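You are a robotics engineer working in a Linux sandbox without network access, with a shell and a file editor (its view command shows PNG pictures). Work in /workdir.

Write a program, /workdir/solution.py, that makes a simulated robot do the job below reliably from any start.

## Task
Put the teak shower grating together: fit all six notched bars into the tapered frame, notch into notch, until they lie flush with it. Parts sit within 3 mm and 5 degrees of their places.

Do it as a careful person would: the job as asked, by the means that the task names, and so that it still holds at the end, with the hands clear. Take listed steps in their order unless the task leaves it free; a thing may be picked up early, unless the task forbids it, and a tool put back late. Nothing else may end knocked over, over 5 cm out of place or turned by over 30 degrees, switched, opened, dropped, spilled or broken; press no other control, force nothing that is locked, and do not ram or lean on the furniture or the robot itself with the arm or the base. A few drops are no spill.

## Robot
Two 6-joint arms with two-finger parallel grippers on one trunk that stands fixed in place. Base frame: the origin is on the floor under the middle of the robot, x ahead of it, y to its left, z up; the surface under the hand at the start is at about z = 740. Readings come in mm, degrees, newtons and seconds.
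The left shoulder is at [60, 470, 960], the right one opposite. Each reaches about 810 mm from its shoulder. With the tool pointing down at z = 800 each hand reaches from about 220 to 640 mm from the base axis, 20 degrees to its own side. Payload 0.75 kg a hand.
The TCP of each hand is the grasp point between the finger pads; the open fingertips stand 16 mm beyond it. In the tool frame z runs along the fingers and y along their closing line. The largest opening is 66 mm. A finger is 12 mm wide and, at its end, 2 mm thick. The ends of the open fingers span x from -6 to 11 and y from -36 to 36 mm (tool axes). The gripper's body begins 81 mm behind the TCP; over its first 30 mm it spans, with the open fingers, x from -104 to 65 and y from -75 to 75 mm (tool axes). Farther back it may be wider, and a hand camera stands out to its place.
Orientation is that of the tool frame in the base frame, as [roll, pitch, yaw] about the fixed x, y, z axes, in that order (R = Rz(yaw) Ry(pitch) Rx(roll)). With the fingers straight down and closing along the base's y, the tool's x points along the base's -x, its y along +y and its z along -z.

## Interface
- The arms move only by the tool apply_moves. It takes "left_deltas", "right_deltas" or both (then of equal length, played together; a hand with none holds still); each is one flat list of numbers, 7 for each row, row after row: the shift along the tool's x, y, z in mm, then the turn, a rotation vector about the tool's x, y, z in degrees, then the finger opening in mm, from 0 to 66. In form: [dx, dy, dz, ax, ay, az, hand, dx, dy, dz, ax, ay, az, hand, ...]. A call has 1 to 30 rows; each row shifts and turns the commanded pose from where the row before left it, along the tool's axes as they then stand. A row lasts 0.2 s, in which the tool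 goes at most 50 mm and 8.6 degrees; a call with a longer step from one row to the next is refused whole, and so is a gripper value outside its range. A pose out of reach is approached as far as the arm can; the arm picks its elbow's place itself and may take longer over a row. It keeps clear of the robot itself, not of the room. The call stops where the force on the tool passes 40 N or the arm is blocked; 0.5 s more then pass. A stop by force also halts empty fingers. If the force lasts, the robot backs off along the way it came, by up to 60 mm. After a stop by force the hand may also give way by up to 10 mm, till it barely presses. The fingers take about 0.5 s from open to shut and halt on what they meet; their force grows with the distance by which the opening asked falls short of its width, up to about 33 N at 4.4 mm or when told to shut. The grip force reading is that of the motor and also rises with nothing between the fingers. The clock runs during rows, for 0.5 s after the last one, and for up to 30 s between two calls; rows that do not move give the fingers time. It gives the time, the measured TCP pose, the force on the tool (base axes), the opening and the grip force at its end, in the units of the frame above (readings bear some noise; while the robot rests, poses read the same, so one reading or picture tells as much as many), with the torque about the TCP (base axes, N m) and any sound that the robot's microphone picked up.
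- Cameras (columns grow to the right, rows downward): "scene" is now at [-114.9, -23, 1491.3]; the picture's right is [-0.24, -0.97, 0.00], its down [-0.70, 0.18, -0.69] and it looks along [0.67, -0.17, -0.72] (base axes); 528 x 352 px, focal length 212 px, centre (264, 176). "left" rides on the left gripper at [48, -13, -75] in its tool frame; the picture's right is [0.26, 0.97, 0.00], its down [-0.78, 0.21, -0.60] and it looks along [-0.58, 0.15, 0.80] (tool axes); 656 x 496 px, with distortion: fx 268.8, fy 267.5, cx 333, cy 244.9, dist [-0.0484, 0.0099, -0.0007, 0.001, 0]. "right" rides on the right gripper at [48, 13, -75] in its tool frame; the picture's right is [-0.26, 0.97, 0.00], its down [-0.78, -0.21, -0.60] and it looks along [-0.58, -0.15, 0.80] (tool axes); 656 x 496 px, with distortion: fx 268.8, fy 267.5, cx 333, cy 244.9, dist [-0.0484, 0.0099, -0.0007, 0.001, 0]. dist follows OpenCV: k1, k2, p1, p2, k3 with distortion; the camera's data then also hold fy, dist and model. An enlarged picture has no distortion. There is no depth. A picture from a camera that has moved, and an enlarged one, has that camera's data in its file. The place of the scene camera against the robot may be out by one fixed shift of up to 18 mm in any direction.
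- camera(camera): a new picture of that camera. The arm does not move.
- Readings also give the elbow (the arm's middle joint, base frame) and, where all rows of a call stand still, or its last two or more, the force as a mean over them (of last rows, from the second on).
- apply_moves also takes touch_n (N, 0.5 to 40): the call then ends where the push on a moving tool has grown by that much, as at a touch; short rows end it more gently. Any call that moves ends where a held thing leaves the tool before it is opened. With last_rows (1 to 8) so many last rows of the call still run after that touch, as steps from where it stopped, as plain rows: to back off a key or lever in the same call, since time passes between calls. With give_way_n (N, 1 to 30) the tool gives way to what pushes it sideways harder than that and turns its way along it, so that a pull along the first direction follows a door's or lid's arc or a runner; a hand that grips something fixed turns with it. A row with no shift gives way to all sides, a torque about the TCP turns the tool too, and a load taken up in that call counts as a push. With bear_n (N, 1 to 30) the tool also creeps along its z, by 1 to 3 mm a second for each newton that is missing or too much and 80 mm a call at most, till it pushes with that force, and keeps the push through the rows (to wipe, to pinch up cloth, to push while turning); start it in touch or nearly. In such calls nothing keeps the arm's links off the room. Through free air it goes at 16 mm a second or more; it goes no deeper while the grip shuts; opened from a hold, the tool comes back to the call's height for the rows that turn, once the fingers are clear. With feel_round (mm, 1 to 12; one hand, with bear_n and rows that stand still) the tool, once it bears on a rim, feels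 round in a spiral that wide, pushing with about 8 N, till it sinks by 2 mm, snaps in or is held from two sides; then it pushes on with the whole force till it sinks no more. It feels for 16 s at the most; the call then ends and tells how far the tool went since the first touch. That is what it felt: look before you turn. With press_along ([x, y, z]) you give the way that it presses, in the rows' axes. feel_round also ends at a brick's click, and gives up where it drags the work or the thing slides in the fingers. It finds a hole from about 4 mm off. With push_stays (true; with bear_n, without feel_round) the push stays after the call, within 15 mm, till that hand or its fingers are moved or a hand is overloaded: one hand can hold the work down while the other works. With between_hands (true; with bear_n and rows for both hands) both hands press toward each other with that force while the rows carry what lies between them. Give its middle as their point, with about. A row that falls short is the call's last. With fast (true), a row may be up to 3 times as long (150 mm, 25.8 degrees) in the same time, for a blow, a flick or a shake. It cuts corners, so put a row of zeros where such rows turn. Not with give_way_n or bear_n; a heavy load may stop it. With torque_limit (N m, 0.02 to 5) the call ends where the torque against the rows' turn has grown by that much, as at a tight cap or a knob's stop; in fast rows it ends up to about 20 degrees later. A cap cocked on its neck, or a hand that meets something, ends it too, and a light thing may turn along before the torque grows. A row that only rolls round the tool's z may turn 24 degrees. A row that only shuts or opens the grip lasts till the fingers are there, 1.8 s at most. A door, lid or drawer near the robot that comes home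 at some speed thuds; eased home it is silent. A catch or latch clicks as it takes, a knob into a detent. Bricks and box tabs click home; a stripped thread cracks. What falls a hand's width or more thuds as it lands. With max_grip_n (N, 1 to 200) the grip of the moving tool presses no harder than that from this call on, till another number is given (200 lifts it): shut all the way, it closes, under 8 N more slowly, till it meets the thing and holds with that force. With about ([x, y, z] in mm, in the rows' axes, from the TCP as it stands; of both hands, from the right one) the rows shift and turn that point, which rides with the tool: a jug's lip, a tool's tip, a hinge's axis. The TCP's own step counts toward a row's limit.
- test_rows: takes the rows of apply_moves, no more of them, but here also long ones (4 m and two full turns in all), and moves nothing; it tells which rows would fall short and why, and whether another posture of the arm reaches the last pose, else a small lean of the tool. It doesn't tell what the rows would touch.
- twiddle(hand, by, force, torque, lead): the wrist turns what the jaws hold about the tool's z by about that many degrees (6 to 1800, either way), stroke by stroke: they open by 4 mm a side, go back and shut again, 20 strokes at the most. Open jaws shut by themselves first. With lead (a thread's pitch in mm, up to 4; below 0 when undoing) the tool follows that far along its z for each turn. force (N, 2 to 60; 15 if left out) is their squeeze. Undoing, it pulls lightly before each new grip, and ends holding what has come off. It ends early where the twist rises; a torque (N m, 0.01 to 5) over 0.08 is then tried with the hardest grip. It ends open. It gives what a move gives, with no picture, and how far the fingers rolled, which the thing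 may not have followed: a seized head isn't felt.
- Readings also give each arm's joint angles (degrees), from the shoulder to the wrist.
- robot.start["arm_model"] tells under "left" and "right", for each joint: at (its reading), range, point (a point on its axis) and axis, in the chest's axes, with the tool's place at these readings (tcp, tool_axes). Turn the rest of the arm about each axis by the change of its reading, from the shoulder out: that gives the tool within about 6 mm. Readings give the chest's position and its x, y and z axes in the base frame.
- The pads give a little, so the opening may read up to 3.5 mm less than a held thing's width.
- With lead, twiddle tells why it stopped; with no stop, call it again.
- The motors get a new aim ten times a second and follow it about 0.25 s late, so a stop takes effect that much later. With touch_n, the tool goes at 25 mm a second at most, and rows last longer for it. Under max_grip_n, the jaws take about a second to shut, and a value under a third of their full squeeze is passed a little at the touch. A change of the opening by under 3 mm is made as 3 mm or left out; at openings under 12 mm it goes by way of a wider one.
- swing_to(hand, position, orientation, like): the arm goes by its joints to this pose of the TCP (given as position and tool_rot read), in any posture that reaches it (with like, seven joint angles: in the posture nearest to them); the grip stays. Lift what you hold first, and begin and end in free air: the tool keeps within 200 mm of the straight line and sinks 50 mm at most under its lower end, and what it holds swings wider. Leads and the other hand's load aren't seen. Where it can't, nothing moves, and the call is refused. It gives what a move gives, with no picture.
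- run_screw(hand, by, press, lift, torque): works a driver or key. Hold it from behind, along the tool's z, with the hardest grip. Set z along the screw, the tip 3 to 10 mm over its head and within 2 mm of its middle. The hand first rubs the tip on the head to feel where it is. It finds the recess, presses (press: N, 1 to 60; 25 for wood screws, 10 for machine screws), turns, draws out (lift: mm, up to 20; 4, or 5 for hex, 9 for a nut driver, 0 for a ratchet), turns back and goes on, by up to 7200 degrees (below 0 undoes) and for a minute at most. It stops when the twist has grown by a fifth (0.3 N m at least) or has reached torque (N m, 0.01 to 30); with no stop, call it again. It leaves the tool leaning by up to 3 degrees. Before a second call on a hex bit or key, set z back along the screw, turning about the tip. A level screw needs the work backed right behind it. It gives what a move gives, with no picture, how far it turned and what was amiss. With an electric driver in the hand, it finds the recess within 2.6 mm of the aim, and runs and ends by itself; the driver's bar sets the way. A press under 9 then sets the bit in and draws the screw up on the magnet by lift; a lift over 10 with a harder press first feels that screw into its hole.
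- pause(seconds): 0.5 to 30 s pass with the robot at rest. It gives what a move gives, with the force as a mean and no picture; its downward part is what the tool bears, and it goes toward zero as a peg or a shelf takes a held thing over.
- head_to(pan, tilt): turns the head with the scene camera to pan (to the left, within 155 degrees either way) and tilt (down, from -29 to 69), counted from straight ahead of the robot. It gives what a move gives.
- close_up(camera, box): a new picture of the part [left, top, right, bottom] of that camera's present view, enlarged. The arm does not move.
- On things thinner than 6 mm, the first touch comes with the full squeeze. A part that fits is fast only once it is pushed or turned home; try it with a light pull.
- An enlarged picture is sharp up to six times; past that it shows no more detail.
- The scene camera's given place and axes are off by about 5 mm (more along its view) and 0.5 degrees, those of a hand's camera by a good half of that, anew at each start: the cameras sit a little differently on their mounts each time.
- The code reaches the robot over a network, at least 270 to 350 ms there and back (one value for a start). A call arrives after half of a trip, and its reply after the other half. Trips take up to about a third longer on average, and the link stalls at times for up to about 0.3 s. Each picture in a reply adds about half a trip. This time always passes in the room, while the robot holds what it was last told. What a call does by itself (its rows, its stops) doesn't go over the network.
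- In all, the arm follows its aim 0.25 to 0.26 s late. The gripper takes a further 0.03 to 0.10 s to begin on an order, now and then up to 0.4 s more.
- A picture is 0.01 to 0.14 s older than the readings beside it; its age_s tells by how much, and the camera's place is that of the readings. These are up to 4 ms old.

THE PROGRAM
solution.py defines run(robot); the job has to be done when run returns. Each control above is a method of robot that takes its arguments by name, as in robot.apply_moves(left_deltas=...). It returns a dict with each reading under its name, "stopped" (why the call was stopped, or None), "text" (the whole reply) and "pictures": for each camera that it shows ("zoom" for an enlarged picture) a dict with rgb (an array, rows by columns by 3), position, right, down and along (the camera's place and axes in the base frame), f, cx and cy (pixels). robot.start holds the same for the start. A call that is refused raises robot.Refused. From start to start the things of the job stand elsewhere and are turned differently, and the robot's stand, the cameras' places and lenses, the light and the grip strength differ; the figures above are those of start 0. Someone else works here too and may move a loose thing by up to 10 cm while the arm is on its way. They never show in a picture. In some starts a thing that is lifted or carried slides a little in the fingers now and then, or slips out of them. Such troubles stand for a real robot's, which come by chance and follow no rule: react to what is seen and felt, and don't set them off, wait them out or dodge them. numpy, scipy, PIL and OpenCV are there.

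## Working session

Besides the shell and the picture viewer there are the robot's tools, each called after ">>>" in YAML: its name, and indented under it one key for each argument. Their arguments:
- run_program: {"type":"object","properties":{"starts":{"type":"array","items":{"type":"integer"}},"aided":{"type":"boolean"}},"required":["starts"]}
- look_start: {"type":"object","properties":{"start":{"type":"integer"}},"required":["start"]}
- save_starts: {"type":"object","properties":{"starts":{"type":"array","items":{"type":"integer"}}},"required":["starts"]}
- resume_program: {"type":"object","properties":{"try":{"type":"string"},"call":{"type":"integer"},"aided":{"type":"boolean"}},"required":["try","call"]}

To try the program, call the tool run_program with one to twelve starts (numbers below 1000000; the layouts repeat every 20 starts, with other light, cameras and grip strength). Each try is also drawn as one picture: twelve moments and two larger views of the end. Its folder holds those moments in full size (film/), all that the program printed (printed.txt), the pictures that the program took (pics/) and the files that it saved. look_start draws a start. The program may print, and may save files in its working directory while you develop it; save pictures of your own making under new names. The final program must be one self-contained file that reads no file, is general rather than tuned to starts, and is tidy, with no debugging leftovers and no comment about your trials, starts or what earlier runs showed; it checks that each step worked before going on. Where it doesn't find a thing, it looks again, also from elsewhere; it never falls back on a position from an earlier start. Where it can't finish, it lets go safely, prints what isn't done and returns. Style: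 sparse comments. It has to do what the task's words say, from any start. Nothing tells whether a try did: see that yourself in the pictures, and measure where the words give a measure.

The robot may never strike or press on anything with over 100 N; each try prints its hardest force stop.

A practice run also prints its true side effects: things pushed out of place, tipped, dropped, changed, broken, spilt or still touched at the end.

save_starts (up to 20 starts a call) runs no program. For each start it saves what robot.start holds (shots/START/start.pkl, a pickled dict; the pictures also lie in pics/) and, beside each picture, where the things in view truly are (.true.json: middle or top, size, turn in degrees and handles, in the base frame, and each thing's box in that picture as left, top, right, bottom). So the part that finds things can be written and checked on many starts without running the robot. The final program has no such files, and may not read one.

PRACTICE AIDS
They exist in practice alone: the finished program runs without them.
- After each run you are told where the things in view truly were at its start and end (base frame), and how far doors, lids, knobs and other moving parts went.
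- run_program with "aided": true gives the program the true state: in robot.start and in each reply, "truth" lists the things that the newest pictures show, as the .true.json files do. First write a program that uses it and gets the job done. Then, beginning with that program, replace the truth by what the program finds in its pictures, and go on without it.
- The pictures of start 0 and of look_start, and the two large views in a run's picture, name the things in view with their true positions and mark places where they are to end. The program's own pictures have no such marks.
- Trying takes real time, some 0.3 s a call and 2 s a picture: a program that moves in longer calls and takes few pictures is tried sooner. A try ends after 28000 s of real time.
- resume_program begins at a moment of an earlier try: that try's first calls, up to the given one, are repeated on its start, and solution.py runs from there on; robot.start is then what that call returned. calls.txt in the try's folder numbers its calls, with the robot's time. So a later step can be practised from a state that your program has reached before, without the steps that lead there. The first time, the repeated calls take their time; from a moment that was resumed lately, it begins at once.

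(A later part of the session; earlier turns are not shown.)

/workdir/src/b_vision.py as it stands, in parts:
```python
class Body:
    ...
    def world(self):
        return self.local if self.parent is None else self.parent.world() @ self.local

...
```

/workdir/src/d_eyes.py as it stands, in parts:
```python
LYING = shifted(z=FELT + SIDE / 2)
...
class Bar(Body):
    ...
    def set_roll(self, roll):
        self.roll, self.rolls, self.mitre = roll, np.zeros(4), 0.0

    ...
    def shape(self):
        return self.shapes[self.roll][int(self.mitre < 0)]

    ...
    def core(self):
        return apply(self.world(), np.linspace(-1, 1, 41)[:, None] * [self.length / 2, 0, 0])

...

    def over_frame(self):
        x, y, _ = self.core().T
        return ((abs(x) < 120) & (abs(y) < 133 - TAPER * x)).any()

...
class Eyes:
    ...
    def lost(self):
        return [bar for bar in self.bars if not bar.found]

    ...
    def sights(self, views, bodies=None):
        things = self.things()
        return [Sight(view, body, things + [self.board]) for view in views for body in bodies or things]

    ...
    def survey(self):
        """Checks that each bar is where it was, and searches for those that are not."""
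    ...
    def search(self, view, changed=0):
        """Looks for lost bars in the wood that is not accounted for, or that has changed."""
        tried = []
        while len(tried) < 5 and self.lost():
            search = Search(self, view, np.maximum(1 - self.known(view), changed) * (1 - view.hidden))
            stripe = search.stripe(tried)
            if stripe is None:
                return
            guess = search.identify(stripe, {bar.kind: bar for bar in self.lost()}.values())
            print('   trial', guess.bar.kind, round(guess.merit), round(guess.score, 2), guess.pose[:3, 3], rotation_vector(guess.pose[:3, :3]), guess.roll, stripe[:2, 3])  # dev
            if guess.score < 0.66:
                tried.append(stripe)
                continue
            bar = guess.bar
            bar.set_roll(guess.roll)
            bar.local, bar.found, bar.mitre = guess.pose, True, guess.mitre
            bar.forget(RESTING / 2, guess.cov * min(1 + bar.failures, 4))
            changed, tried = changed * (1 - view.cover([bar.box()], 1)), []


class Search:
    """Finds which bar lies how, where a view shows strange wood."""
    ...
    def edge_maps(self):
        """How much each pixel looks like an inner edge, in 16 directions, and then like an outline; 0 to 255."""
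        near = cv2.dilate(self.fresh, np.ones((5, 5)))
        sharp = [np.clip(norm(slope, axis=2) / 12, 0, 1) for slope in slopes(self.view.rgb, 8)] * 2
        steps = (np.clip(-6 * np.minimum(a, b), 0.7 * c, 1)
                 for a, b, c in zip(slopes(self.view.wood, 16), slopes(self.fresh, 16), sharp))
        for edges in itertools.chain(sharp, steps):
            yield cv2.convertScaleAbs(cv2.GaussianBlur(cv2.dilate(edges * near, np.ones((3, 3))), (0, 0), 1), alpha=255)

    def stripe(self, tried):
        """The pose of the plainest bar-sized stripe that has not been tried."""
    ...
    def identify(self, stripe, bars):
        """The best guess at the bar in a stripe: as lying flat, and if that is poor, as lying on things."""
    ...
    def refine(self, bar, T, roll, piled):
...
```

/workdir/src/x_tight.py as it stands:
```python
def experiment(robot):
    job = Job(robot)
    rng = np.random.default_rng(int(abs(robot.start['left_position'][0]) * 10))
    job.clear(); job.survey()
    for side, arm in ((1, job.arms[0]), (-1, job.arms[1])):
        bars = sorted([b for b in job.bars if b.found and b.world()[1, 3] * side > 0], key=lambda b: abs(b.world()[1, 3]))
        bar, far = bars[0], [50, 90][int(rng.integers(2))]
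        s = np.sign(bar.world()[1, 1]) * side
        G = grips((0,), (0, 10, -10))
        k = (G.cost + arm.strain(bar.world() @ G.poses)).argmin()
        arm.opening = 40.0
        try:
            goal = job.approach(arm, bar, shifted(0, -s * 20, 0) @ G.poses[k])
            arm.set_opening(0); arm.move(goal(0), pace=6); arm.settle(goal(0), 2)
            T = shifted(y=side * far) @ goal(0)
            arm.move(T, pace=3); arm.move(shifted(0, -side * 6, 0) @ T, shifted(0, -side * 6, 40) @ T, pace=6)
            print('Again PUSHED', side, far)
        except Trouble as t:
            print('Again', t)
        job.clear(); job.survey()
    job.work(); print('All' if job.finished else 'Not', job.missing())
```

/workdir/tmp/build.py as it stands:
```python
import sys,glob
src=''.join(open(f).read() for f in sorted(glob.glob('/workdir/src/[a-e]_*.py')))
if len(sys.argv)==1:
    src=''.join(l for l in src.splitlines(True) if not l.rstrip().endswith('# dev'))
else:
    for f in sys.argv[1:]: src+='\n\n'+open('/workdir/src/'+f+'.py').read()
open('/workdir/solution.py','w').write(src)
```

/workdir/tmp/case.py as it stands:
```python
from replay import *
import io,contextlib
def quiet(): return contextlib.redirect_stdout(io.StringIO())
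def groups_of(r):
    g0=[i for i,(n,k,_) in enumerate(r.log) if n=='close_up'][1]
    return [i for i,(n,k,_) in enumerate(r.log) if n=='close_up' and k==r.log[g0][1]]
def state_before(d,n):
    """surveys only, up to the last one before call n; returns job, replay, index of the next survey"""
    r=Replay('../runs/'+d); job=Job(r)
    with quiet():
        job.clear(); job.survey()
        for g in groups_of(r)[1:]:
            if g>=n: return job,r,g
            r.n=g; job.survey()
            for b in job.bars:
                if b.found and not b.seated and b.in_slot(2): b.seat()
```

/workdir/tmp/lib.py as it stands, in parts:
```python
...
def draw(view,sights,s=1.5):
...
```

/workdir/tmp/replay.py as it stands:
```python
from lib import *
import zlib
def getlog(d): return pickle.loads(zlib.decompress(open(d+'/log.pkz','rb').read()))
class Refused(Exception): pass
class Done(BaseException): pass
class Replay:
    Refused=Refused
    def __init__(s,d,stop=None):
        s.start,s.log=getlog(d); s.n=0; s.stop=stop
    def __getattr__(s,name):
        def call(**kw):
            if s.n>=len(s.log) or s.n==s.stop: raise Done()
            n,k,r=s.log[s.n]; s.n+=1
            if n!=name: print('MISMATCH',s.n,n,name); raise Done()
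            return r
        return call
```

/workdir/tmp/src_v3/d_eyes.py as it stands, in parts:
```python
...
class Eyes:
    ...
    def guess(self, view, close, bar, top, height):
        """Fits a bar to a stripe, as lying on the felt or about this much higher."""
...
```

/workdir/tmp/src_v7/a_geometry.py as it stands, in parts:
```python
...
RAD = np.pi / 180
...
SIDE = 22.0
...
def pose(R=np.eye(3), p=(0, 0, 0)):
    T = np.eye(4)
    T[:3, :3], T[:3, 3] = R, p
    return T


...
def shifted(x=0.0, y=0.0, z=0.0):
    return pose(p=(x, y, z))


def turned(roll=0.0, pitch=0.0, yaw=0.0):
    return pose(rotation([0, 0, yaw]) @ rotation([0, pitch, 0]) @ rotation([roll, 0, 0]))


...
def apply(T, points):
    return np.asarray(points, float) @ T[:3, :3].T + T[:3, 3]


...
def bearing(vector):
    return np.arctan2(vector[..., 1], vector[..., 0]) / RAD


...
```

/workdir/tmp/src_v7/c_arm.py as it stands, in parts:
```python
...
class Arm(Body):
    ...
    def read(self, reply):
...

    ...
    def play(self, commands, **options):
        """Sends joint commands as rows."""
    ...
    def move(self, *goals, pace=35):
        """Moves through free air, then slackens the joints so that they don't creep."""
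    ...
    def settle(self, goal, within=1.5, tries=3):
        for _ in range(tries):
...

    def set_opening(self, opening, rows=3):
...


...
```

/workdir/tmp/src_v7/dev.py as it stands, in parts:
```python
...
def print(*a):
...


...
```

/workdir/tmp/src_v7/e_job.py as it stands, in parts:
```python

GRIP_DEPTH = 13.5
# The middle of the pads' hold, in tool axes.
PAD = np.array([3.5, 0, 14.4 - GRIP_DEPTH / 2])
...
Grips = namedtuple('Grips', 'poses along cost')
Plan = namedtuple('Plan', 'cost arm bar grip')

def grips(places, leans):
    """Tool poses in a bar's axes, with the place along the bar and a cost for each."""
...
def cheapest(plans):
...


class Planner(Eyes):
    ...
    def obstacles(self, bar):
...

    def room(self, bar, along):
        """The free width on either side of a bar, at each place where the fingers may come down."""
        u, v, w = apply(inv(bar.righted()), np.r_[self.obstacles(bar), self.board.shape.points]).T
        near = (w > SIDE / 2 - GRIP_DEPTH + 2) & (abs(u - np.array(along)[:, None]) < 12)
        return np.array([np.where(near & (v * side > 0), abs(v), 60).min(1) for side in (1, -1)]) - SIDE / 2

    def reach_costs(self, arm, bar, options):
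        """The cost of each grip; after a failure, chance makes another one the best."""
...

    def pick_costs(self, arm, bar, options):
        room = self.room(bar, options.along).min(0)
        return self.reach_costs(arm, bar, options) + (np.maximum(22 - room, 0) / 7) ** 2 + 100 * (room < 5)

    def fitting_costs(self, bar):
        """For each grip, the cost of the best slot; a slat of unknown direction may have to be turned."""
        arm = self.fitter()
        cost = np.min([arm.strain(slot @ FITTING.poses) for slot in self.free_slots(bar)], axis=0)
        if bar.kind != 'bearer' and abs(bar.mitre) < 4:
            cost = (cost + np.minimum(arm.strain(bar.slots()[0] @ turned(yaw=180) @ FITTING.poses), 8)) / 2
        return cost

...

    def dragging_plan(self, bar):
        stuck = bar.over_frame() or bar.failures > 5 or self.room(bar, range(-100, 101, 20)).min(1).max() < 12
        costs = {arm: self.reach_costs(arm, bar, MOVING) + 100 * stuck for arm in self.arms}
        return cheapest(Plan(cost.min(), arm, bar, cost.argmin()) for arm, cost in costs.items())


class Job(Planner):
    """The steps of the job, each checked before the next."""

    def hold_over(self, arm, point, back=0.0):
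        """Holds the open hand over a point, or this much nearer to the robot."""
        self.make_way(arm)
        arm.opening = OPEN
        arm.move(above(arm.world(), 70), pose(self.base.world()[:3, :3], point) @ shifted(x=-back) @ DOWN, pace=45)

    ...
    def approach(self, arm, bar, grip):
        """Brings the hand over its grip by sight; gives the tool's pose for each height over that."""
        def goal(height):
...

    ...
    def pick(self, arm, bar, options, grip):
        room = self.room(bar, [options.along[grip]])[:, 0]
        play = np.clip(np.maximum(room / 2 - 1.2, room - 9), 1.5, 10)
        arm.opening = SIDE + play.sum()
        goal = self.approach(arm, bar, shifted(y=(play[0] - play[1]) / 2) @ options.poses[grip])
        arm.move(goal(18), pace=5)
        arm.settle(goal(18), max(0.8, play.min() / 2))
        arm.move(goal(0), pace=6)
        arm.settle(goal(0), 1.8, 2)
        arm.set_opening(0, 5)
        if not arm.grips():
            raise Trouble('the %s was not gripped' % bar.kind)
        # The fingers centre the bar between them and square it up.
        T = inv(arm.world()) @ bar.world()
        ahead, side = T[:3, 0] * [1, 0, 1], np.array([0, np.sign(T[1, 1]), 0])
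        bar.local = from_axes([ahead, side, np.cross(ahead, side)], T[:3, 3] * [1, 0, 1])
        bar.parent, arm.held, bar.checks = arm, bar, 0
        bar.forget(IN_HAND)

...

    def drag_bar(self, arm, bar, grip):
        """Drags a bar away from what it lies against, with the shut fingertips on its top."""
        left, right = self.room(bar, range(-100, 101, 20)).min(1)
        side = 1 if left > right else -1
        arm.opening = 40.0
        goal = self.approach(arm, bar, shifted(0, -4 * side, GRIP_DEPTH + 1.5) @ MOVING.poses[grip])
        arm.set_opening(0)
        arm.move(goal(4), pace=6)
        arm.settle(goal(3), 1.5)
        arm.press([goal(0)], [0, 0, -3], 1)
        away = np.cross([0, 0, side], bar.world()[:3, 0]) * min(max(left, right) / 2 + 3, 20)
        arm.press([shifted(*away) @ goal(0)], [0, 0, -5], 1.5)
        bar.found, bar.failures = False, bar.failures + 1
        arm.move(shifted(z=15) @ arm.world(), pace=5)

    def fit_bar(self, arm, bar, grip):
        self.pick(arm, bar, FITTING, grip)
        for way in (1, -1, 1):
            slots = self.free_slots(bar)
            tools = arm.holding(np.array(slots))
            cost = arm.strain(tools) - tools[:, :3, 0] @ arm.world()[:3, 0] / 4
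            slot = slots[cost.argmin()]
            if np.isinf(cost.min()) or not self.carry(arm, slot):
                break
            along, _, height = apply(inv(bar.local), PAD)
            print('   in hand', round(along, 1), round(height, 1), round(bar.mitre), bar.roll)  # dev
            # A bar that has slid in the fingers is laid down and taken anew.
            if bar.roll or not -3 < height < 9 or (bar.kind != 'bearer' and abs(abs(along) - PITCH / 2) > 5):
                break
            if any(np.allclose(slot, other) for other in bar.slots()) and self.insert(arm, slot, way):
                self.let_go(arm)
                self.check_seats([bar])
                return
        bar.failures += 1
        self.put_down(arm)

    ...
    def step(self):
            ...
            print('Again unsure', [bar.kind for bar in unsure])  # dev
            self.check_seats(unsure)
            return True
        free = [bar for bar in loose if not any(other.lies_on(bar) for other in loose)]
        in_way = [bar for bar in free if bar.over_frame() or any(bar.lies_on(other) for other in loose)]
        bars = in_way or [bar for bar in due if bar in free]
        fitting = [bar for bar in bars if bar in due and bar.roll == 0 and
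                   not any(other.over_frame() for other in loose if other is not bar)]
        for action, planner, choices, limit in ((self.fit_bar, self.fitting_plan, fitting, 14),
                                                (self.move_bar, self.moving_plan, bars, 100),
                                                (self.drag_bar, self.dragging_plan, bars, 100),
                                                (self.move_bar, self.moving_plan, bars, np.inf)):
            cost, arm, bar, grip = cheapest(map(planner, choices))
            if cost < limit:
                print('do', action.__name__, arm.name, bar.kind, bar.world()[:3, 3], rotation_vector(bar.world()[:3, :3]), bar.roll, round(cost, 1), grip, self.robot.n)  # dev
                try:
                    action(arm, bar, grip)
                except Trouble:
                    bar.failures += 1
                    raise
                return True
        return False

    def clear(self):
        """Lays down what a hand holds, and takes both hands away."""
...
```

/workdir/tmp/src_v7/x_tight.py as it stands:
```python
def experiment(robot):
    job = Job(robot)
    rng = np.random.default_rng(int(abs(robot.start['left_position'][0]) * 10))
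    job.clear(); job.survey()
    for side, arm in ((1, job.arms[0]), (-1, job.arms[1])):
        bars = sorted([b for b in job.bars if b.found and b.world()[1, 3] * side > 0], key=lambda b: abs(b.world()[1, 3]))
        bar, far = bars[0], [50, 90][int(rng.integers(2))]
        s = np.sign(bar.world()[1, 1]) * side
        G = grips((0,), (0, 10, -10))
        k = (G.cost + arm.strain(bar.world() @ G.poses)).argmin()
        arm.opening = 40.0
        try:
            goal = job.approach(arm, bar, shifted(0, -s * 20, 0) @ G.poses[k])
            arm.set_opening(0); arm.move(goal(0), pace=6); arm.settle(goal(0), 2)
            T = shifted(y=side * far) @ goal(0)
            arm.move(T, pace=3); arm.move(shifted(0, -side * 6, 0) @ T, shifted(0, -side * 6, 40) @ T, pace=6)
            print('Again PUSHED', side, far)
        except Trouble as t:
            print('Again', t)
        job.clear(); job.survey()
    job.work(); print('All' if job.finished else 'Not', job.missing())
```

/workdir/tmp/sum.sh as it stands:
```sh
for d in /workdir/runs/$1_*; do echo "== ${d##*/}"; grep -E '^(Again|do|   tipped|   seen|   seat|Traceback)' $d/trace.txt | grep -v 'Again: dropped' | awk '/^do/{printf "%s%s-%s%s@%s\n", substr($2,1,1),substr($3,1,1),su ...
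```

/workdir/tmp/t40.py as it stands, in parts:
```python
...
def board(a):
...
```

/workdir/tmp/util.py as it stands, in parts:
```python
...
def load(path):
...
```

```bash
cd /workdir && python3 - <<'E'
p='src/d_eyes.py'; s=open(p).read()
old="""        for edges in itertools.chain(sharp, steps):
            yield cv2.convertScaleAbs(cv2.GaussianBlur(cv2.dilate(edges * near, np.ones((3, 3))), (0, 0), 1), alpha=255)
"""
new="""        # An edge may be hidden behind known wood.
        behind = 0.5 * (self.view.wood - self.fresh)
        for edges in itertools.chain(sharp, steps):
            edges = np.maximum(cv2.dilate(edges * near, np.ones((3, 3))), behind)
            yield cv2.convertScaleAbs(cv2.GaussianBlur(edges, (0, 0), 1), alpha=255)
"""
assert old in s; s=s.replace(old,new)
open(p,'w').write(s)
E
cd tmp; cat > t47.py <<'E'
from case import *
st,k=sys.argv[1],int(sys.argv[2])
r=Replay('../runs/027_start'+st); job=Job(r)
with quiet(): job.clear(); job.survey()
ref=Search.refine
def spy(self,bar,T,roll,piled):
    g=ref(self,bar,T,roll,piled)
    if not piled: print('      flat',bar.kind[:3],T[:2,3].round(),roll,'->',g.pose[:3,3].round(),g.roll,round(g.merit),round(g.score,2))
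    return g
for i,g in enumerate(groups_of(r)[1:k+1]):
    r.n=g
    if i==k-1: Search.refine=spy; job.survey()
    else:
        with quiet(): job.survey()
E
(OMP_NUM_THREADS=1 python3 t47.py 12 2 > a.txt 2>&1 & OMP_NUM_THREADS=1 python3 t47.py 7 1 > b.txt 2>&1; wait; cat a.txt b.txt | cut -c1-100)
```

```text
      flat bea [  -0. -324.] 0 -> [   1. -322.  -15.] 0 28 0.42
      flat bea [   1. -329.] 3 -> [   1. -328.  -15.] 0 35 0.43
      flat lon [   4. -347.] 1 -> [   0. -347.  -15.] 0 86 0.7
      flat lon [  -5. -347.] 0 -> [  -6. -347.  -15.] 0 46 0.29
      flat sho [   1. -327.] 2 -> [   1. -325.  -15.] 0 34 0.41
      flat sho [  -0. -326.] 1 -> [   2. -325.  -15.] 0 40 0.46
   trial long slat 86 0.7 [   0.44 -347.29  -15.03] [ 0.01 -0.    0.43] 0 [  20. -347.]
      flat bea [   2. -309.] 0 -> [   4. -311.  -15.] 0 11 0.39
      flat bea [   6. -305.] 3 -> [   5. -304.  -15.] 2 67 0.51
      flat sho [   5. -302.] 1 -> [   5. -303.  -15.] 0 110 0.93
      flat sho [   4. -303.] 0 -> [   5. -303.  -15.] 0 110 0.93
   trial short slat 110 0.93 [   4.89 -303.46  -15.01] [-0.01  0.01  0.34] 0 [   4. -305.]
      flat bea [   4. -333.] 3 -> [   4. -333.  -15.] 3 -37 0.0
      flat bea [   9. -336.] 2 -> [  10. -337.  -15.] 1 -47 0.0
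   trial bearer -1 0.0 [  -8.34 -318.7     9.72] [-31.14   0.49   0.3 ] 2 [  -2. -321.]
      flat bea [-10. 340.] 0 -> [-10. 338. -15.] 0 63 0.56
      flat bea [ -9. 340.] 3 -> [-10. 338. -15.] 0 61 0.57
      flat med [-10. 339.] 2 -> [-10. 338. -15.] 1 22 0.51
      flat med [  1. 317.] 0 -> [  0. 317. -15.] 0 60 0.63
   trial bearer 63 0.56 [-10.1  338.34 -15.04] [0.   0.01 0.3 ] 0 [ -6. 333.]
      flat bea [ 12. 294.] 0 -> [ 12. 295. -15.] 0 110 0.85
      flat bea [ 21. 295.] 2 -> [ 19. 295. -15.] 2 57 0.53
      flat med [ 11. 295.] 2 -> [ 12. 295. -15.] 2 64 0.6
      flat med [ -1. 318.] 0 -> [  0. 317. -15.] 0 59 0.61
   trial bearer 110 0.85 [ 12.49 294.75 -15.  ] [-0.    0.01  0.42] 0 [  8. 297.]
      flat bea [-10. 339.] 0 -> [-10. 338. -15.] 0 61 0.56
      flat bea [ -9. 339.] 3 -> [-10. 338. -15.] 0 62 0.57
      flat med [-10. 339.] 2 -> [-10. 338. -15.] 1 21 0.51
      flat med [  1. 317.] 0 -> [  0. 317. -15.] 0 83 0.89
   trial medium slat 83 0.89 [  0.42 316.66 -15.01] [0.   0.01 0.53] 0 [ -6. 327.]
      flat bea [-11. 339.] 0 -> [-10. 338. -15.] 0 96 0.92
      flat bea [ -8. 339.] 3 -> [-10. 338. -15.] 0 66 0.79
   trial bearer 96 0.92 [-10.1  338.29 -15.02] [-0.    0.01  0.33] 0 [ -8. 339.]
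```

```bash
cd /workdir/tmp; cat > t48.py <<'E'
from case import *
r=Replay('../runs/027_start12'); job=Job(r)
with quiet(): job.clear(); job.survey()
sc=Search.scan; last={}
def spy(self,bar,stripe,roll,pitches,piled):
    out=sc(self,bar,stripe,roll,pitches,piled)
    if not piled and len(job.lost())==1:
        print('   scan',roll,round(float(out[0])),out[1][:3,3].round(),file=sys.stderr); last['S']=self; last['stripe']=stripe
    return out
Search.scan=spy
for g in groups_of(r)[1:3]:
    r.n=g
    with quiet(): job.survey()
S=last['S']; bar,=job.lost()
g=S.refine(bar,shifted(1,-325.5,0)@LYING,0,False); print(g.merit,g.score,g.pose[:3,3])
bar.local=g.pose; bar.set_roll(0)
im=draw(S.view,job.sights([S.view],[bar]),2.5)[100:720,1800:2400]
f=cv2.resize((S.fresh*255).astype(np.uint8),None,fx=2.5,fy=2.5)[100:720,1800:2400]
cv2.imwrite('m.png',np.hstack([im,cv2.cvtColor(f,cv2.COLOR_GRAY2BGR)]))
E
OMP_NUM_THREADS=1 python3 t48.py
```

```text
89.0390900194645 0.5924218013368804 [   0.8  -324.91  -15.02]   scan 0 67 [  0. 282. -15.]
   scan 90 44 [  3. 282. -15.]
   scan 180 59 [  8. 282. -15.]
   scan 270 52 [  3. 282. -15.]
   scan 0 35 [   2. -331.  -15.]
   scan 90 28 [   3. -316.  -15.]
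   scan 180 35 [   9. -336.  -15.]
   scan 270 42 [   4. -333.  -15.]
```

View /workdir/tmp/m.png

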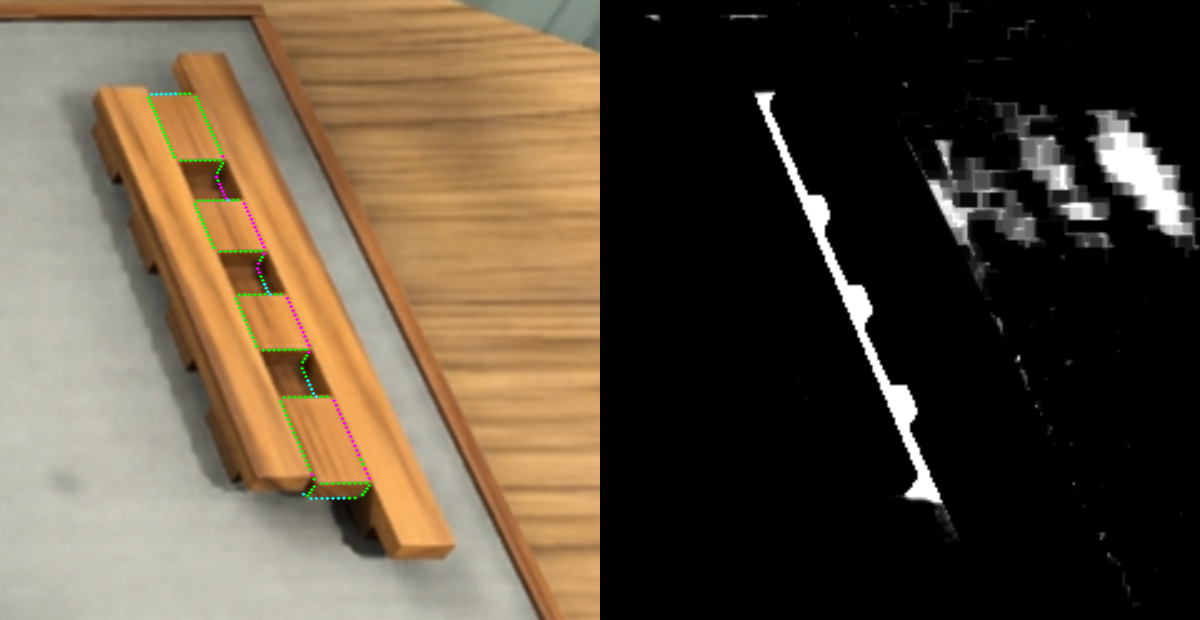

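```bash
cd /workdir/tmp && cat > t49.py <<'E'
from case import *
part=int(sys.argv[1])
for f in sorted(glob.glob('cases/*.pkl'))[part::2]:
    job,view,strange=pickle.load(open(f,'rb')); bar,=job.lost()
    S=Search(job,view,strange.astype(np.float32)); stripe=S.stripe([])
    now=S.identify(stripe,[bar])
    best=pickle.load(open(f[:-4]+'.ref','rb'))
    d=lambda g:'%s t%d r%d'%(g.pose[:3,3].round(),np.arctan2(*g.pose[2,1:3])/RAD,g.roll)
    off=norm(best.pose[:3,3]-now.pose[:3,3])>3 or best.roll!=now.roll
    print(f[6:-4],'%d %.2f'%(now.merit,now.score),(d(now)+' | '+d(best)) if off else '',flush=True)
E
(OMP_NUM_THREADS=1 python3 t49.py 0 > a.txt & OMP_NUM_THREADS=1 python3 t49.py 1 > b.txt; wait; cat a.txt b.txt | tr '\n' ';'); echo; cd ..; cat runs/02[456]_*/trace.txt | grep trial | sed 's/ slat//' | awk '$4>=0.66 && $3<70' | cut -c1-90
```

```text
   trial long 62 0.77 [ -21.56 -295.18   20.24] [ 26.78  27.42 157.6 ] 0 [   8. -315.]
   trial long 58 0.8 [-83.73  15.57  15.78] [-26.08 -32.78  86.55] 0 [-48.   3.]
   trial short 45 0.71 [38.19 -2.58 12.63] [-21.35 -41.61  93.83] 0 [ 50. -29.]Traceback (most recent call last):
  File "/workdir/tmp/t49.py", line 4, in <module>
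    job,view,strange=pickle.load(open(f,'rb')); bar,=job.lost()
                     ~~~~~~~~~~~^^^^^^^^^^^^^^
AttributeError: Can't get attribute 'spy' on <module '__main__' from '/workdir/tmp/t49.py'>
Traceback (most recent call last):
  File "/workdir/tmp/t49.py", line 4, in <module>
    job,view,strange=pickle.load(open(f,'rb')); bar,=job.lost()
                     ~~~~~~~~~~~^^^^^^^^^^^^^^
AttributeError: Can't get attribute 'spy' on <module '__main__' from '/workdir/tmp/t49.py'>
```

```bash
cd /workdir/tmp && sed -i '1a spy=None' t49.py && (OMP_NUM_THREADS=1 python3 t49.py 0 > a.txt & OMP_NUM_THREADS=1 python3 t49.py 1 > b.txt; wait; cat a.txt b.txt | tr '\n' ';')
```

```text
01710_104 119 0.89 ;01710_362 123 0.96 ;01712_286 158 0.88 ;01713_110 135 0.90 ;01814_128 109 0.90 ;01818_447 132 0.86 ;02317_117 119 0.90 ;0234_116 112 0.88 ;0234_333 160 0.81 ;0236_165 119 0.90 ;0236_43 126 0.91 ;0236_852 135 0.84 ;01710_288 151 0.80 ;01711_89 145 0.89 ;01712_77 128 0.96 ;01713_331 154 0.92 ;01814_73 133 0.92 ;01920_414 125 0.95 ;02317_278 152 0.86 ;0234_257 161 0.88 [-49.  -7.   4.] t37 r0 | [-49.  -7.   4.] t-52 r1;0234_521 150 0.87 ;0236_391 142 0.83 ;0236_473 146 0.72 ;0236_971 151 0.89 [-1. -6.  5.] t41 r0 | [-1. -6.  5.] t-48 r1;
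```

```bash
cd /workdir && python3 - <<'E'
def sub(p,old,new):
    s=open(p).read(); assert s.count(old)==1,(old,s.count(old)); open(p,'w').write(s.replace(old,new))
def between(p,a,b,new):
    s=open(p).read(); i=s.index(a); j=s.index(b,i); open(p,'w').write(s[:i]+new+s[j:])
D,E='src/d_eyes.py','src/e_job.py'
sub(D,"if guess.score < 0.66:","if guess.score < 0.66 or guess.merit < 50:")
sub(D,"    def over_frame(self):",'''    def beside(self, other):
        return cKDTree(self.core()).query(other.core())[0].min() < SIDE + 8

    def over_frame(self):''')
sub(E,"GRIP_DEPTH = 13.5\n","# How far the fingertips reach below a bar's top, and how much less where something is in their way.\nGRIP_DEPTH, SHALLOW = 13.5, 5.5\n")
sub(E,"Plan = namedtuple('Plan', 'cost arm bar grip')","Plan = namedtuple('Plan', 'cost arm bar option')")
sub(E,"def room(self, bar, along):","def room(self, bar, along, rise=0.0):")
sub(E,"(w > SIDE / 2 - GRIP_DEPTH + 2)","(w > SIDE / 2 - GRIP_DEPTH + rise + 2)")
between(E,"    def pick_costs(","    def fitting_costs(",'''    def pick_costs(self, arm, bar, options):
        room = np.array([self.room(bar, options.along, rise).min(0) for rise in (0, SHALLOW)])
        crowding = (np.maximum(22 - room, 0) / 7) ** 2 + 100 * (room < 5) + [[0], [14]]
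        return self.reach_costs(arm, bar, options) + crowding.min(0)

''')
between(E,"    def dragging_plan(","class Job(",'''    def pushing_plan(self, bar):
        """A push on one end of a bar, along it and toward its free side: the tool's pose and its steps."""
        left, right = self.room(bar, range(-100, 101, 20)).min(1)
        side, half, plans = 1 if left > right else -1, bar.length / 2, []
        things = cKDTree(np.r_[self.obstacles(bar), self.board.shape.points][:, :2])
        for end, arm in itertools.product((1, -1), self.arms):
            options = grips([end * (half + 18)], (0, -10, 10, -20, 20))
            swept = np.array([(half + 18, 0, 0), (half - 20, 30, 0), (half / 2, 22, 0), (-half - 25, 0, 0)])
            gap = things.query(apply(bar.world(), swept * [end, side, 0])[:, :2])[0].min()
            cost = self.reach_costs(arm, bar, options) + 4 * max(10 - gap, 0) ** 2 + 10 * bar.failures
            steps = np.array([(14, 0, 0), (38, 26, 0), (30, 26, 20)]) * [-end, side, 1]
            plans.append(Plan(cost.min(), arm, bar, (shifted(0, side, 2) @ options.poses[cost.argmin()], steps)))
        return cheapest(plans)


''')
sub(E,'''        room = self.room(bar, [options.along[grip]])[:, 0]
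''','''        rise = SHALLOW * (self.room(bar, [options.along[grip]]).min() < 5)
        room = self.room(bar, [options.along[grip]], rise)[:, 0]
''')
sub(E,"shifted(y=(play[0] - play[1]) / 2) @ options.poses[grip]","shifted(0, (play[0] - play[1]) / 2, rise) @ options.poses[grip]")
between(E,"    def drag_bar(","    def fit_bar(",'''    def push_bar(self, arm, bar, push):
        """Swings a bar away from what it lies against, with the shut fingertips."""
        start, steps = push
        arm.opening = 40.0
        self.approach(arm, bar, start, end_on=True)
'''+"PLACEHOLDER\n")
E
sed -n '/def approach/,/def pick/p' src/e_job.py
```

```text
    def approach(self, arm, bar, grip):
        """Brings the hand over its grip by sight; gives the tool's pose for each height over that."""
        def goal(height):
            return bar.righted() @ shifted(z=height) @ grip

        self.make_way(arm)
        arm.move(above(arm.world(), 70), goal(90 if arm.finger_fits == 0 else 65), pace=45)
        self.look_at(arm, bar)
        arm.move(goal(26), pace=20)
        self.look_at(arm, bar)
        return goal

    def pick(self, arm, bar, options, grip):
```

```bash
cd /workdir && python3 - <<'E'
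def sub(p,old,new):
    s=open(p).read(); assert s.count(old)==1,(old,s.count(old)); open(p,'w').write(s.replace(old,new))
E='src/e_job.py'
sub(E,'''        self.approach(arm, bar, start, end_on=True)
PLACEHOLDER
''','''        goal = self.approach(arm, bar, start)
        arm.set_opening(0)
        arm.settle(goal(20), 1.5)
        arm.move(goal(0), pace=6)
        heading = turned(yaw=bearing(bar.world()[:3, 0]))
        bar.found, bar.failures = False, bar.failures + 1
        arm.move(*[shifted(*step) @ goal(0) for step in apply(heading, steps)], pace=3)

''')
sub(E,'''        for action, planner, choices, limit in ((self.fit_bar, self.fitting_plan, fitting, 14),
                                                (self.move_bar, self.moving_plan, bars, 100),
                                                (self.drag_bar, self.dragging_plan, bars, 100),
                                                (self.move_bar, self.moving_plan, bars, np.inf)):
            cost, arm, bar, grip = cheapest(map(planner, choices))
''','''        beside = [bar for bar in free if bar not in bars and any(map(bar.beside, bars))]
        for action, planner, choices, limit in ((self.fit_bar, self.fitting_plan, fitting, 14),
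                                                (self.move_bar, self.moving_plan, bars, 100),
                                                (self.move_bar, self.moving_plan, beside, 100),
                                                (self.push_bar, self.pushing_plan, bars + beside, 100),
                                                (self.move_bar, self.moving_plan, bars, np.inf)):
            cost, arm, bar, option = cheapest(map(planner, choices))
''')
sub(E,"round(cost, 1), grip, self.robot.n)","round(cost, 1), option if np.isscalar(option) else -1, self.robot.n)")
sub(E,"action(arm, bar, grip)\n","action(arm, bar, option)\n")
sub('src/x_tight.py',"bar, far = bars[0], [50, 90][int(rng.integers(2))]","""kind = int(rng.integers(3))
        bar, far = [(bars[0], 50), (bars[1], 50), (bars[1], -50)][kind]
        side, far = side * np.sign(far), abs(far)""")
E
python3 tmp/build.py dev x_tight; grep -n "far" src/x_tight.py
```

```text
8:        bar, far = [(bars[0], 50), (bars[1], 50), (bars[1], -50)][kind]
9:        side, far = side * np.sign(far), abs(far)
17:            T = shifted(y=side * far) @ goal(0)
19:            print('Again PUSHED', side, far)
```

>>> run_program:
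  starts: [7,14,15,12,9,6]

```text
start 7: the program ran to its end; ended at 657 s after 449 calls; force stops 0; side effects: none; picture: runs/028_start7/film.png
truly, at the start (base frame, mm): notched teak bearer middle [395.0, 235.0, 763.0], turned -90.0 degrees; notched teak bearer middle [405.0, -380.0, 763.0], turned -90.0 degrees; notched teak bearer middle [415.0, 115.0, 763.0], turned -90.0 degrees; long teak cross slat middle [405.0, -440.0, 763.0], turned 0.0 degrees; medium teak cross slat middle [405.0, 175.0, 763.0], turned 180.0 degrees; short teak cross slat middle [405.0, -320.0, 763.0], turned 180.0 degrees; teak grating frame middle [405.0, -100.0, 765.0], turned -90.0 degrees; grating work board middle [405.0, -100.0, 750.0], turned -90.0 degrees
truly, at the end (base frame, mm): notched teak bearer middle [404.0, -151.0, 767.0], turned 90.0 degrees; notched teak bearer middle [404.0, -51.0, 767.0], turned 90.0 degrees; notched teak bearer middle [404.0, -101.0, 767.0], turned 90.0 degrees; long teak cross slat middle [354.0, -101.0, 767.0], turned -90.0 degrees; medium teak cross slat middle [404.0, -102.0, 767.0], turned -90.0 degrees; short teak cross slat middle [454.0, -101.0, 767.0], turned -90.0 degrees
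All []
calls 449 cpu 30

start 14: the program ran to its end; ended at 751 s after 486 calls; force stops 0; side effects: none; picture: runs/028_start14/film.png
truly, at the start (base frame, mm): notched teak bearer middle [445.0, 235.0, 763.0], turned -90.0 degrees; notched teak bearer middle [455.0, -380.0, 763.0], turned -90.0 degrees; notched teak bearer middle [465.0, 115.0, 763.0], turned -90.0 degrees; long teak cross slat middle [455.0, -440.0, 763.0], turned 0.0 degrees; medium teak cross slat middle [455.0, 175.0, 763.0], turned 180.0 degrees; short teak cross slat middle [455.0, -320.0, 763.0], turned -180.0 degrees; teak grating frame middle [455.0, -100.0, 765.0], turned -90.0 degrees; grating work board middle [455.0, -100.0, 750.0], turned -90.0 degrees
truly, at the end (base frame, mm): notched teak bearer middle [454.0, -150.0, 767.0], turned 90.0 degrees; notched teak bearer middle [454.0, -100.0, 767.0], turned -90.0 degrees; notched teak bearer middle [454.0, -50.0, 767.0], turned 90.0 degrees; long teak cross slat middle [404.0, -100.0, 767.0], turned -90.0 degrees; medium teak cross slat middle [454.0, -100.0, 767.0], turned -90.0 degrees; short teak cross slat middle [504.0, -100.0, 767.0], turned -90.0 degrees
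All []
calls 486 cpu 42

start 15: the program ran to its end; ended at 714 s after 517 calls; force stops 0; side effects: none; picture: runs/028_start15/film.png
truly, at the start (base frame, mm): notched teak bearer middle [395.0, 185.0, 763.0], turned -90.0 degrees; notched teak bearer middle [405.0, -430.0, 763.0], turned -90.0 degrees; notched teak bearer middle [415.0, 65.0, 763.0], turned -90.0 degrees; long teak cross slat middle [405.0, -490.0, 763.0], turned 0.0 degrees; medium teak cross slat middle [405.0, 125.0, 763.0], turned 180.0 degrees; short teak cross slat middle [405.0, -370.0, 763.0], turned -180.0 degrees; teak grating frame middle [405.0, -150.0, 765.0], turned -90.0 degrees; grating work board middle [405.0, -150.0, 750.0], turned -90.0 degrees
truly, at the end (base frame, mm): notched teak bearer middle [404.0, -99.0, 767.0], turned -90.0 degrees; notched teak bearer middle [404.0, -200.0, 767.0], turned -90.0 degrees; notched teak bearer middle [404.0, -149.0, 767.0], turned -90.0 degrees; long teak cross slat middle [354.0, -149.0, 767.0], turned -90.0 degrees; medium teak cross slat middle [404.0, -150.0, 767.0], turned -90.0 degrees; short teak cross slat middle [454.0, -149.0, 767.0], turned -90.0 degrees
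All []
calls 517 cpu 34

start 12: the program ran to its end; ended at 722 s after 452 calls; force stops 0; side effects: none; picture: runs/028_start12/film.png
truly, at the start (base frame, mm): notched teak bearer middle [395.0, 235.0, 763.0], turned -90.0 degrees; notched teak bearer middle [405.0, -380.0, 763.0], turned -90.0 degrees; notched teak bearer middle [415.0, 115.0, 763.0], turned -90.0 degrees; long teak cross slat middle [405.0, -440.0, 763.0], turned 0.0 degrees; medium teak cross slat middle [405.0, 175.0, 763.0], turned 180.0 degrees; short teak cross slat middle [405.0, -320.0, 763.0], turned 180.0 degrees; teak grating frame middle [405.0, -100.0, 765.0], turned -90.0 degrees; grating work board middle [405.0, -100.0, 750.0], turned -90.0 degrees
truly, at the end (base frame, mm): notched teak bearer middle [404.0, -50.0, 767.0], turned 90.0 degrees; notched teak bearer middle [404.0, -150.0, 767.0], turned -90.0 degrees; notched teak bearer middle [404.0, -100.0, 767.0], turned 90.0 degrees; long teak cross slat middle [354.0, -100.0, 767.0], turned -90.0 degrees; medium teak cross slat middle [404.0, -100.0, 767.0], turned -90.0 degrees; short teak cross slat middle [454.0, -99.0, 767.0], turned -90.0 degrees
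All []
calls 452 cpu 31

start 9: the program ran to its end; ended at 696 s after 477 calls; force stops 0; side effects: none; picture: runs/028_start9/film.png
truly, at the start (base frame, mm): notched teak bearer middle [395.0, 185.0, 763.0], turned -90.0 degrees; notched teak bearer middle [405.0, -430.0, 763.0], turned -90.0 degrees; notched teak bearer middle [415.0, 65.0, 763.0], turned -90.0 degrees; long teak cross slat middle [405.0, -490.0, 763.0], turned 0.0 degrees; medium teak cross slat middle [405.0, 125.0, 763.0], turned 180.0 degrees; short teak cross slat middle [405.0, -370.0, 763.0], turned 180.0 degrees; teak grating frame middle [405.0, -150.0, 765.0], turned -90.0 degrees; grating work board middle [405.0, -150.0, 750.0], turned -90.0 degrees
truly, at the end (base frame, mm): notched teak bearer middle [404.0, -149.0, 767.0], turned -90.0 degrees; notched teak bearer middle [404.0, -199.0, 767.0], turned -90.0 degrees; notched teak bearer middle [404.0, -99.0, 767.0], turned -90.0 degrees; long teak cross slat middle [354.0, -149.0, 767.0], turned -90.0 degrees; medium teak cross slat middle [404.0, -149.0, 767.0], turned -90.0 degrees; short teak cross slat middle [454.0, -149.0, 767.0], turned -90.0 degrees
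All []
calls 477 cpu 30

start 6: the program ran to its end; ended at 1044 s after 689 calls; force stops 0; side effects: none; picture: runs/028_start6/film.png
truly, at the start (base frame, mm): notched teak bearer middle [445.0, 185.0, 763.0], turned -90.0 degrees; notched teak bearer middle [455.0, -430.0, 763.0], turned -90.0 degrees; notched teak bearer middle [465.0, 65.0, 763.0], turned -90.0 degrees; long teak cross slat middle [455.0, -490.0, 763.0], turned 0.0 degrees; medium teak cross slat middle [455.0, 125.0, 763.0], turned 180.0 degrees; short teak cross slat middle [409.0, -358.0, 763.0], turned 175.0 degrees; teak grating frame middle [455.0, -150.0, 765.0], turned -90.0 degrees; grating work board middle [455.0, -150.0, 750.0], turned -90.0 degrees
truly, at the end (base frame, mm): notched teak bearer middle [454.0, -151.0, 767.0], turned 90.0 degrees; notched teak bearer middle [454.0, -201.0, 767.0], turned -90.0 degrees; notched teak bearer middle [454.0, -101.0, 767.0], turned -90.0 degrees; long teak cross slat middle [404.0, -150.0, 767.0], turned -90.0 degrees; medium teak cross slat middle [454.0, -151.0, 767.0], turned -90.0 degrees; short teak cross slat middle [504.0, -150.0, 767.0], turned -90.0 degrees
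All []
calls 689 cpu 61
```

```bash
cd /workdir && cp -r src tmp/src_v8 && bash tmp/sum.sh 028 2>/dev/null | cut -c1-700; cat src/x_lose.py
```

```text
== 028_start12
Again PUSHED 1 50|Again PUSHED 1 50|ml-bea@58|fr-bea@89|pr-bea@130|fr-bea@150|pl-bea@203|the bearer not as seen 206|pl-med@210|ml-bea@232|fr-bea@267|fr-sho@304|fr-lon@341|ml-med@378|fr-med@407|
== 028_start14
Again PUSHED -1 50|Again PUSHED 1 50|ml-bea@66|fr-bea@97|pr-bea@136|fr-bea@162|pl-bea@217|ml-bea@239|fr-bea@272|fr-lon@315|fr-sho@358|   seat short slat 0.96 1.5 0 -77|ml-med@405|fr-med@436|
== 028_start15
Again PUSHED 1 50|Again PUSHED 1 50|ml-bea@72|fr-bea@107|pr-bea@152|fr-bea@178|pl-bea@233|ml-bea@257|fr-bea@298|fr-sho@345|fr-lon@392|ml-med@433|fr-med@468|
== 028_start6
Again PUSHED 1 50|Again PUSHED 1 50|fr-bea@70|ml-bea@119|SLIP|ml-bear3@140|ml-bear1@180|ml-bea@211|fr-bea@246|pl-med@299|ml-bea@323|fr-bea@356|a bar has been moved 362|fr-bea@368|fr-sho@417|fr-lon@460|SLIP|fr-lon@485|ml-med@540|SLIP|ml-med@561|SLIP|ml-med@582|fr-med@613|SLIP|fr-med@636|
== 028_start7
Again the medium slat not as seen|Again PUSHED 1 50|ml-bea@52|fr-bea@83|ml-bea@126|fr-bea@157|pr-bea@198|fr-bea@224|fr-sho@277|fr-lon@326|ml-med@367|fr-med@398|
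== 028_start9
Again PUSHED 1 50|Again PUSHED -1 50|ml-bea@66|fr-bea@99|pr-bea@144|fr-bea@166|pl-bea@217|ml-bea@239|fr-bea@274|fr-sho@315|fr-lon@356|ml-med@397|fr-med@428|
def experiment(robot):
    job = Job(robot)
    check, done = job.check_seats, set()
    def losing(bars):
        check(bars)
        if len(bars) == 1 and bars[0].kind not in done:
            done.add(bars[0].kind)
            bars[0].seated = bars[0].found = False
            print('Again LOSE', bars[0].kind)
    job.check_seats = losing
    job.work(); print('All' if job.finished else 'Not', job.missing())
```

```bash
cd /workdir && cat src/x_drop.py && python3 tmp/build.py dev x_drop
```

```text
def experiment(robot):
    job = Job(robot)
    rng = np.random.default_rng(int(abs(robot.start['left_position'][0]) * 10) + SEED)
    count, when = [0], {int(rng.integers(1, 3)), int(rng.integers(4, 6)), int(rng.integers(7, 10)), int(rng.integers(11, 14))}
    carry = job.carry
    def dropping(arm, place):
        count[0] += 1
        if count[0] in when:
            bar = arm.held
            height = job.obstacles(bar)[:, 2].max() + rng.uniform(30, 55)
            lifted = shifted(z=max(0, height - SIDE / 2 - bar.box()[:, 2].min())) @ bar.world()
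            steps = arm.plan(arm.world(), arm.q, np.clip(arm.q - arm.command, *arm.lag), [arm.holding(lifted), arm.holding(above(place, height))], 28)
            commands = [q - lag for q, lag in steps]
            k = int(rng.integers(2, max(3, len(commands) * 0.8)))
            rows, T = [], arm.kinematics(arm.command)[0]
            for i, command in enumerate(commands + commands[-1:] * 3):
                goal = arm.kinematics(command)[0]
                step = inv(T) @ goal
                turn = rotation_vector(step[:3, :3])
                n = int(max(norm(step[:3, 3]) / 49, norm(turn) / 8.4)) + 1
                rows += [[*rotation(turn * -j / n) @ step[:3, 3] / n, *turn / n, 34 if k <= i < k + 3 else 0] for j in range(n)]
                T = goal
            for i in range(0, len(rows), 30):
                arm.read(robot.apply_moves(**{arm.name + '_deltas': np.ravel(rows[i:i + 30]).tolist()}))
            arm.command = commands[-1]
            arm.set_opening(0, 4)
            print('Again DROP', bar.kind, k, len(commands), robot.n)
            raise Trouble('dropped')
        return carry(arm, place)
    job.carry = dropping
    job.work(); print('All' if job.finished else 'Not', job.missing())


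SEED = 1
```

>>> run_program:
  starts: [1,5,8,11,16,19]

```text
start 1: the program ran to its end; ended at 888 s after 608 calls; force stops 0; side effects: none; picture: runs/029_start1/film.png
truly, at the start (base frame, mm): notched teak bearer middle [475.0, 181.0, 763.0], turned 97.0 degrees; notched teak bearer middle [405.0, -430.0, 763.0], turned -90.0 degrees; notched teak bearer middle [415.0, 65.0, 763.0], turned -90.0 degrees; long teak cross slat middle [405.0, -490.0, 763.0], turned 0.0 degrees; medium teak cross slat middle [405.0, 125.0, 763.0], turned 180.0 degrees; short teak cross slat middle [405.0, -370.0, 763.0], turned 180.0 degrees; teak grating frame middle [405.0, -150.0, 765.0], turned -90.0 degrees; grating work board middle [405.0, -150.0, 750.0], turned -90.0 degrees
truly, at the end (base frame, mm): notched teak bearer middle [404.0, -149.0, 767.0], turned -90.0 degrees; notched teak bearer middle [404.0, -199.0, 767.0], turned -90.0 degrees; notched teak bearer middle [404.0, -99.0, 767.0], turned -90.0 degrees; long teak cross slat middle [354.0, -149.0, 767.0], turned -90.0 degrees; medium teak cross slat middle [404.0, -149.0, 767.0], turned -90.0 degrees; short teak cross slat middle [454.0, -149.0, 767.0], turned -90.0 degrees
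All []
calls 608 cpu 69

start 5: the program ran to its end; ended at 658 s after 439 calls; force stops 0; side effects: none; picture: runs/029_start5/film.png
truly, at the start (base frame, mm): notched teak bearer middle [421.0, 166.0, 763.0], turned -80.0 degrees; notched teak bearer middle [405.0, -480.0, 763.0], turned -90.0 degrees; notched teak bearer middle [415.0, 15.0, 763.0], turned -90.0 degrees; long teak cross slat middle [405.0, -540.0, 763.0], turned 0.0 degrees; medium teak cross slat middle [356.0, 81.0, 763.0], turned -168.0 degrees; short teak cross slat middle [405.0, -420.0, 763.0], turned 180.0 degrees; teak grating frame middle [405.0, -200.0, 765.0], turned -90.0 degrees; grating work board middle [405.0, -200.0, 750.0], turned -90.0 degrees
truly, at the end (base frame, mm): notched teak bearer middle [404.0, -250.0, 767.0], turned -90.0 degrees; notched teak bearer middle [404.0, -200.0, 767.0], turned -90.0 degrees; notched teak bearer middle [404.0, -150.0, 767.0], turned -90.0 degrees; long teak cross slat middle [354.0, -200.0, 767.0], turned -90.0 degrees; medium teak cross slat middle [404.0, -200.0, 767.0], turned -90.0 degrees; short teak cross slat middle [454.0, -200.0, 767.0], turned -90.0 degrees
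All []
calls 439 cpu 44

start 8: the program ran to its end; ended at 767 s after 491 calls; force stops 0; side effects: none; picture: runs/029_start8/film.png
truly, at the start (base frame, mm): notched teak bearer middle [470.0, 146.0, 763.0], turned -69.0 degrees; notched teak bearer middle [405.0, -480.0, 763.0], turned -90.0 degrees; notched teak bearer middle [391.0, 18.0, 763.0], turned -90.0 degrees; long teak cross slat middle [442.0, -579.0, 763.0], turned 0.0 degrees; medium teak cross slat middle [405.0, 75.0, 763.0], turned 180.0 degrees; short teak cross slat middle [405.0, -420.0, 763.0], turned 180.0 degrees; teak grating frame middle [405.0, -200.0, 765.0], turned -90.0 degrees; grating work board middle [405.0, -200.0, 750.0], turned -90.0 degrees
truly, at the end (base frame, mm): notched teak bearer middle [405.0, -150.0, 767.0], turned -90.0 degrees; notched teak bearer middle [405.0, -200.0, 767.0], turned -90.0 degrees; notched teak bearer middle [405.0, -250.0, 767.0], turned -90.0 degrees; long teak cross slat middle [355.0, -199.0, 767.0], turned -90.0 degrees; medium teak cross slat middle [405.0, -200.0, 767.0], turned -90.0 degrees; short teak cross slat middle [455.0, -199.0, 767.0], turned -90.0 degrees
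All []
calls 491 cpu 46

start 11: the program ran to its end; ended at 724 s after 474 calls; force stops 0; side effects: none; picture: runs/029_start11/film.png
truly, at the start (base frame, mm): notched teak bearer middle [445.0, 185.0, 763.0], turned -90.0 degrees; notched teak bearer middle [455.0, -430.0, 763.0], turned -90.0 degrees; notched teak bearer middle [465.0, 65.0, 763.0], turned -90.0 degrees; long teak cross slat middle [455.0, -490.0, 763.0], turned 0.0 degrees; medium teak cross slat middle [435.0, 121.0, 763.0], turned -1.0 degrees; short teak cross slat middle [455.0, -370.0, 763.0], turned 180.0 degrees; teak grating frame middle [455.0, -150.0, 765.0], turned -90.0 degrees; grating work board middle [455.0, -150.0, 750.0], turned -90.0 degrees
truly, at the end (base frame, mm): notched teak bearer middle [454.0, -99.0, 767.0], turned -90.0 degrees; notched teak bearer middle [454.0, -199.0, 767.0], turned -90.0 degrees; notched teak bearer middle [454.0, -149.0, 767.0], turned -90.0 degrees; long teak cross slat middle [404.0, -149.0, 767.0], turned -90.0 degrees; medium teak cross slat middle [454.0, -150.0, 767.0], turned -90.0 degrees; short teak cross slat middle [504.0, -149.0, 767.0], turned -90.0 degrees
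All []
calls 474 cpu 36

start 16: the program ran to its end; ended at 1094 s after 735 calls; force stops 0; side effects: none; picture: runs/029_start16/film.png
truly, at the start (base frame, mm): notched teak bearer middle [395.0, 185.0, 763.0], turned -90.0 degrees; notched teak bearer middle [405.0, -430.0, 763.0], turned -90.0 degrees; notched teak bearer middle [415.0, 65.0, 763.0], turned -90.0 degrees; long teak cross slat middle [405.0, -490.0, 763.0], turned 0.0 degrees; medium teak cross slat middle [384.0, 111.0, 763.0], turned 178.0 degrees; short teak cross slat middle [405.0, -370.0, 763.0], turned 180.0 degrees; teak grating frame middle [405.0, -150.0, 765.0], turned -90.0 degrees; grating work board middle [405.0, -150.0, 750.0], turned -90.0 degrees
truly, at the end (base frame, mm): notched teak bearer middle [406.0, -100.0, 767.0], turned 90.0 degrees; notched teak bearer middle [405.0, -200.0, 767.0], turned -90.0 degrees; notched teak bearer middle [405.0, -150.0, 767.0], turned -90.0 degrees; long teak cross slat middle [355.0, -149.0, 767.0], turned -90.0 degrees; medium teak cross slat middle [405.0, -150.0, 767.0], turned -90.0 degrees; short teak cross slat middle [455.0, -150.0, 767.0], turned -90.0 degrees
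All []
calls 735 cpu 60

start 19: the program ran to its end; ended at 655 s after 448 calls; force stops 0; side effects: none; picture: runs/029_start19/film.png
truly, at the start (base frame, mm): notched teak bearer middle [408.0, 142.0, 763.0], turned -95.0 degrees; notched teak bearer middle [455.0, -480.0, 763.0], turned -90.0 degrees; notched teak bearer middle [465.0, 15.0, 763.0], turned -90.0 degrees; long teak cross slat middle [455.0, -540.0, 763.0], turned 0.0 degrees; medium teak cross slat middle [455.0, 75.0, 763.0], turned 180.0 degrees; short teak cross slat middle [455.0, -420.0, 763.0], turned 180.0 degrees; teak grating frame middle [455.0, -200.0, 765.0], turned -90.0 degrees; grating work board middle [455.0, -200.0, 750.0], turned -90.0 degrees
truly, at the end (base frame, mm): notched teak bearer middle [454.0, -199.0, 767.0], turned 90.0 degrees; notched teak bearer middle [454.0, -249.0, 767.0], turned -90.0 degrees; notched teak bearer middle [454.0, -149.0, 767.0], turned -90.0 degrees; long teak cross slat middle [405.0, -199.0, 767.0], turned -90.0 degrees; medium teak cross slat middle [455.0, -198.0, 767.0], turned -90.0 degrees; short teak cross slat middle [505.0, -199.0, 767.0], turned -90.0 degrees
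All []
calls 448 cpu 31
```

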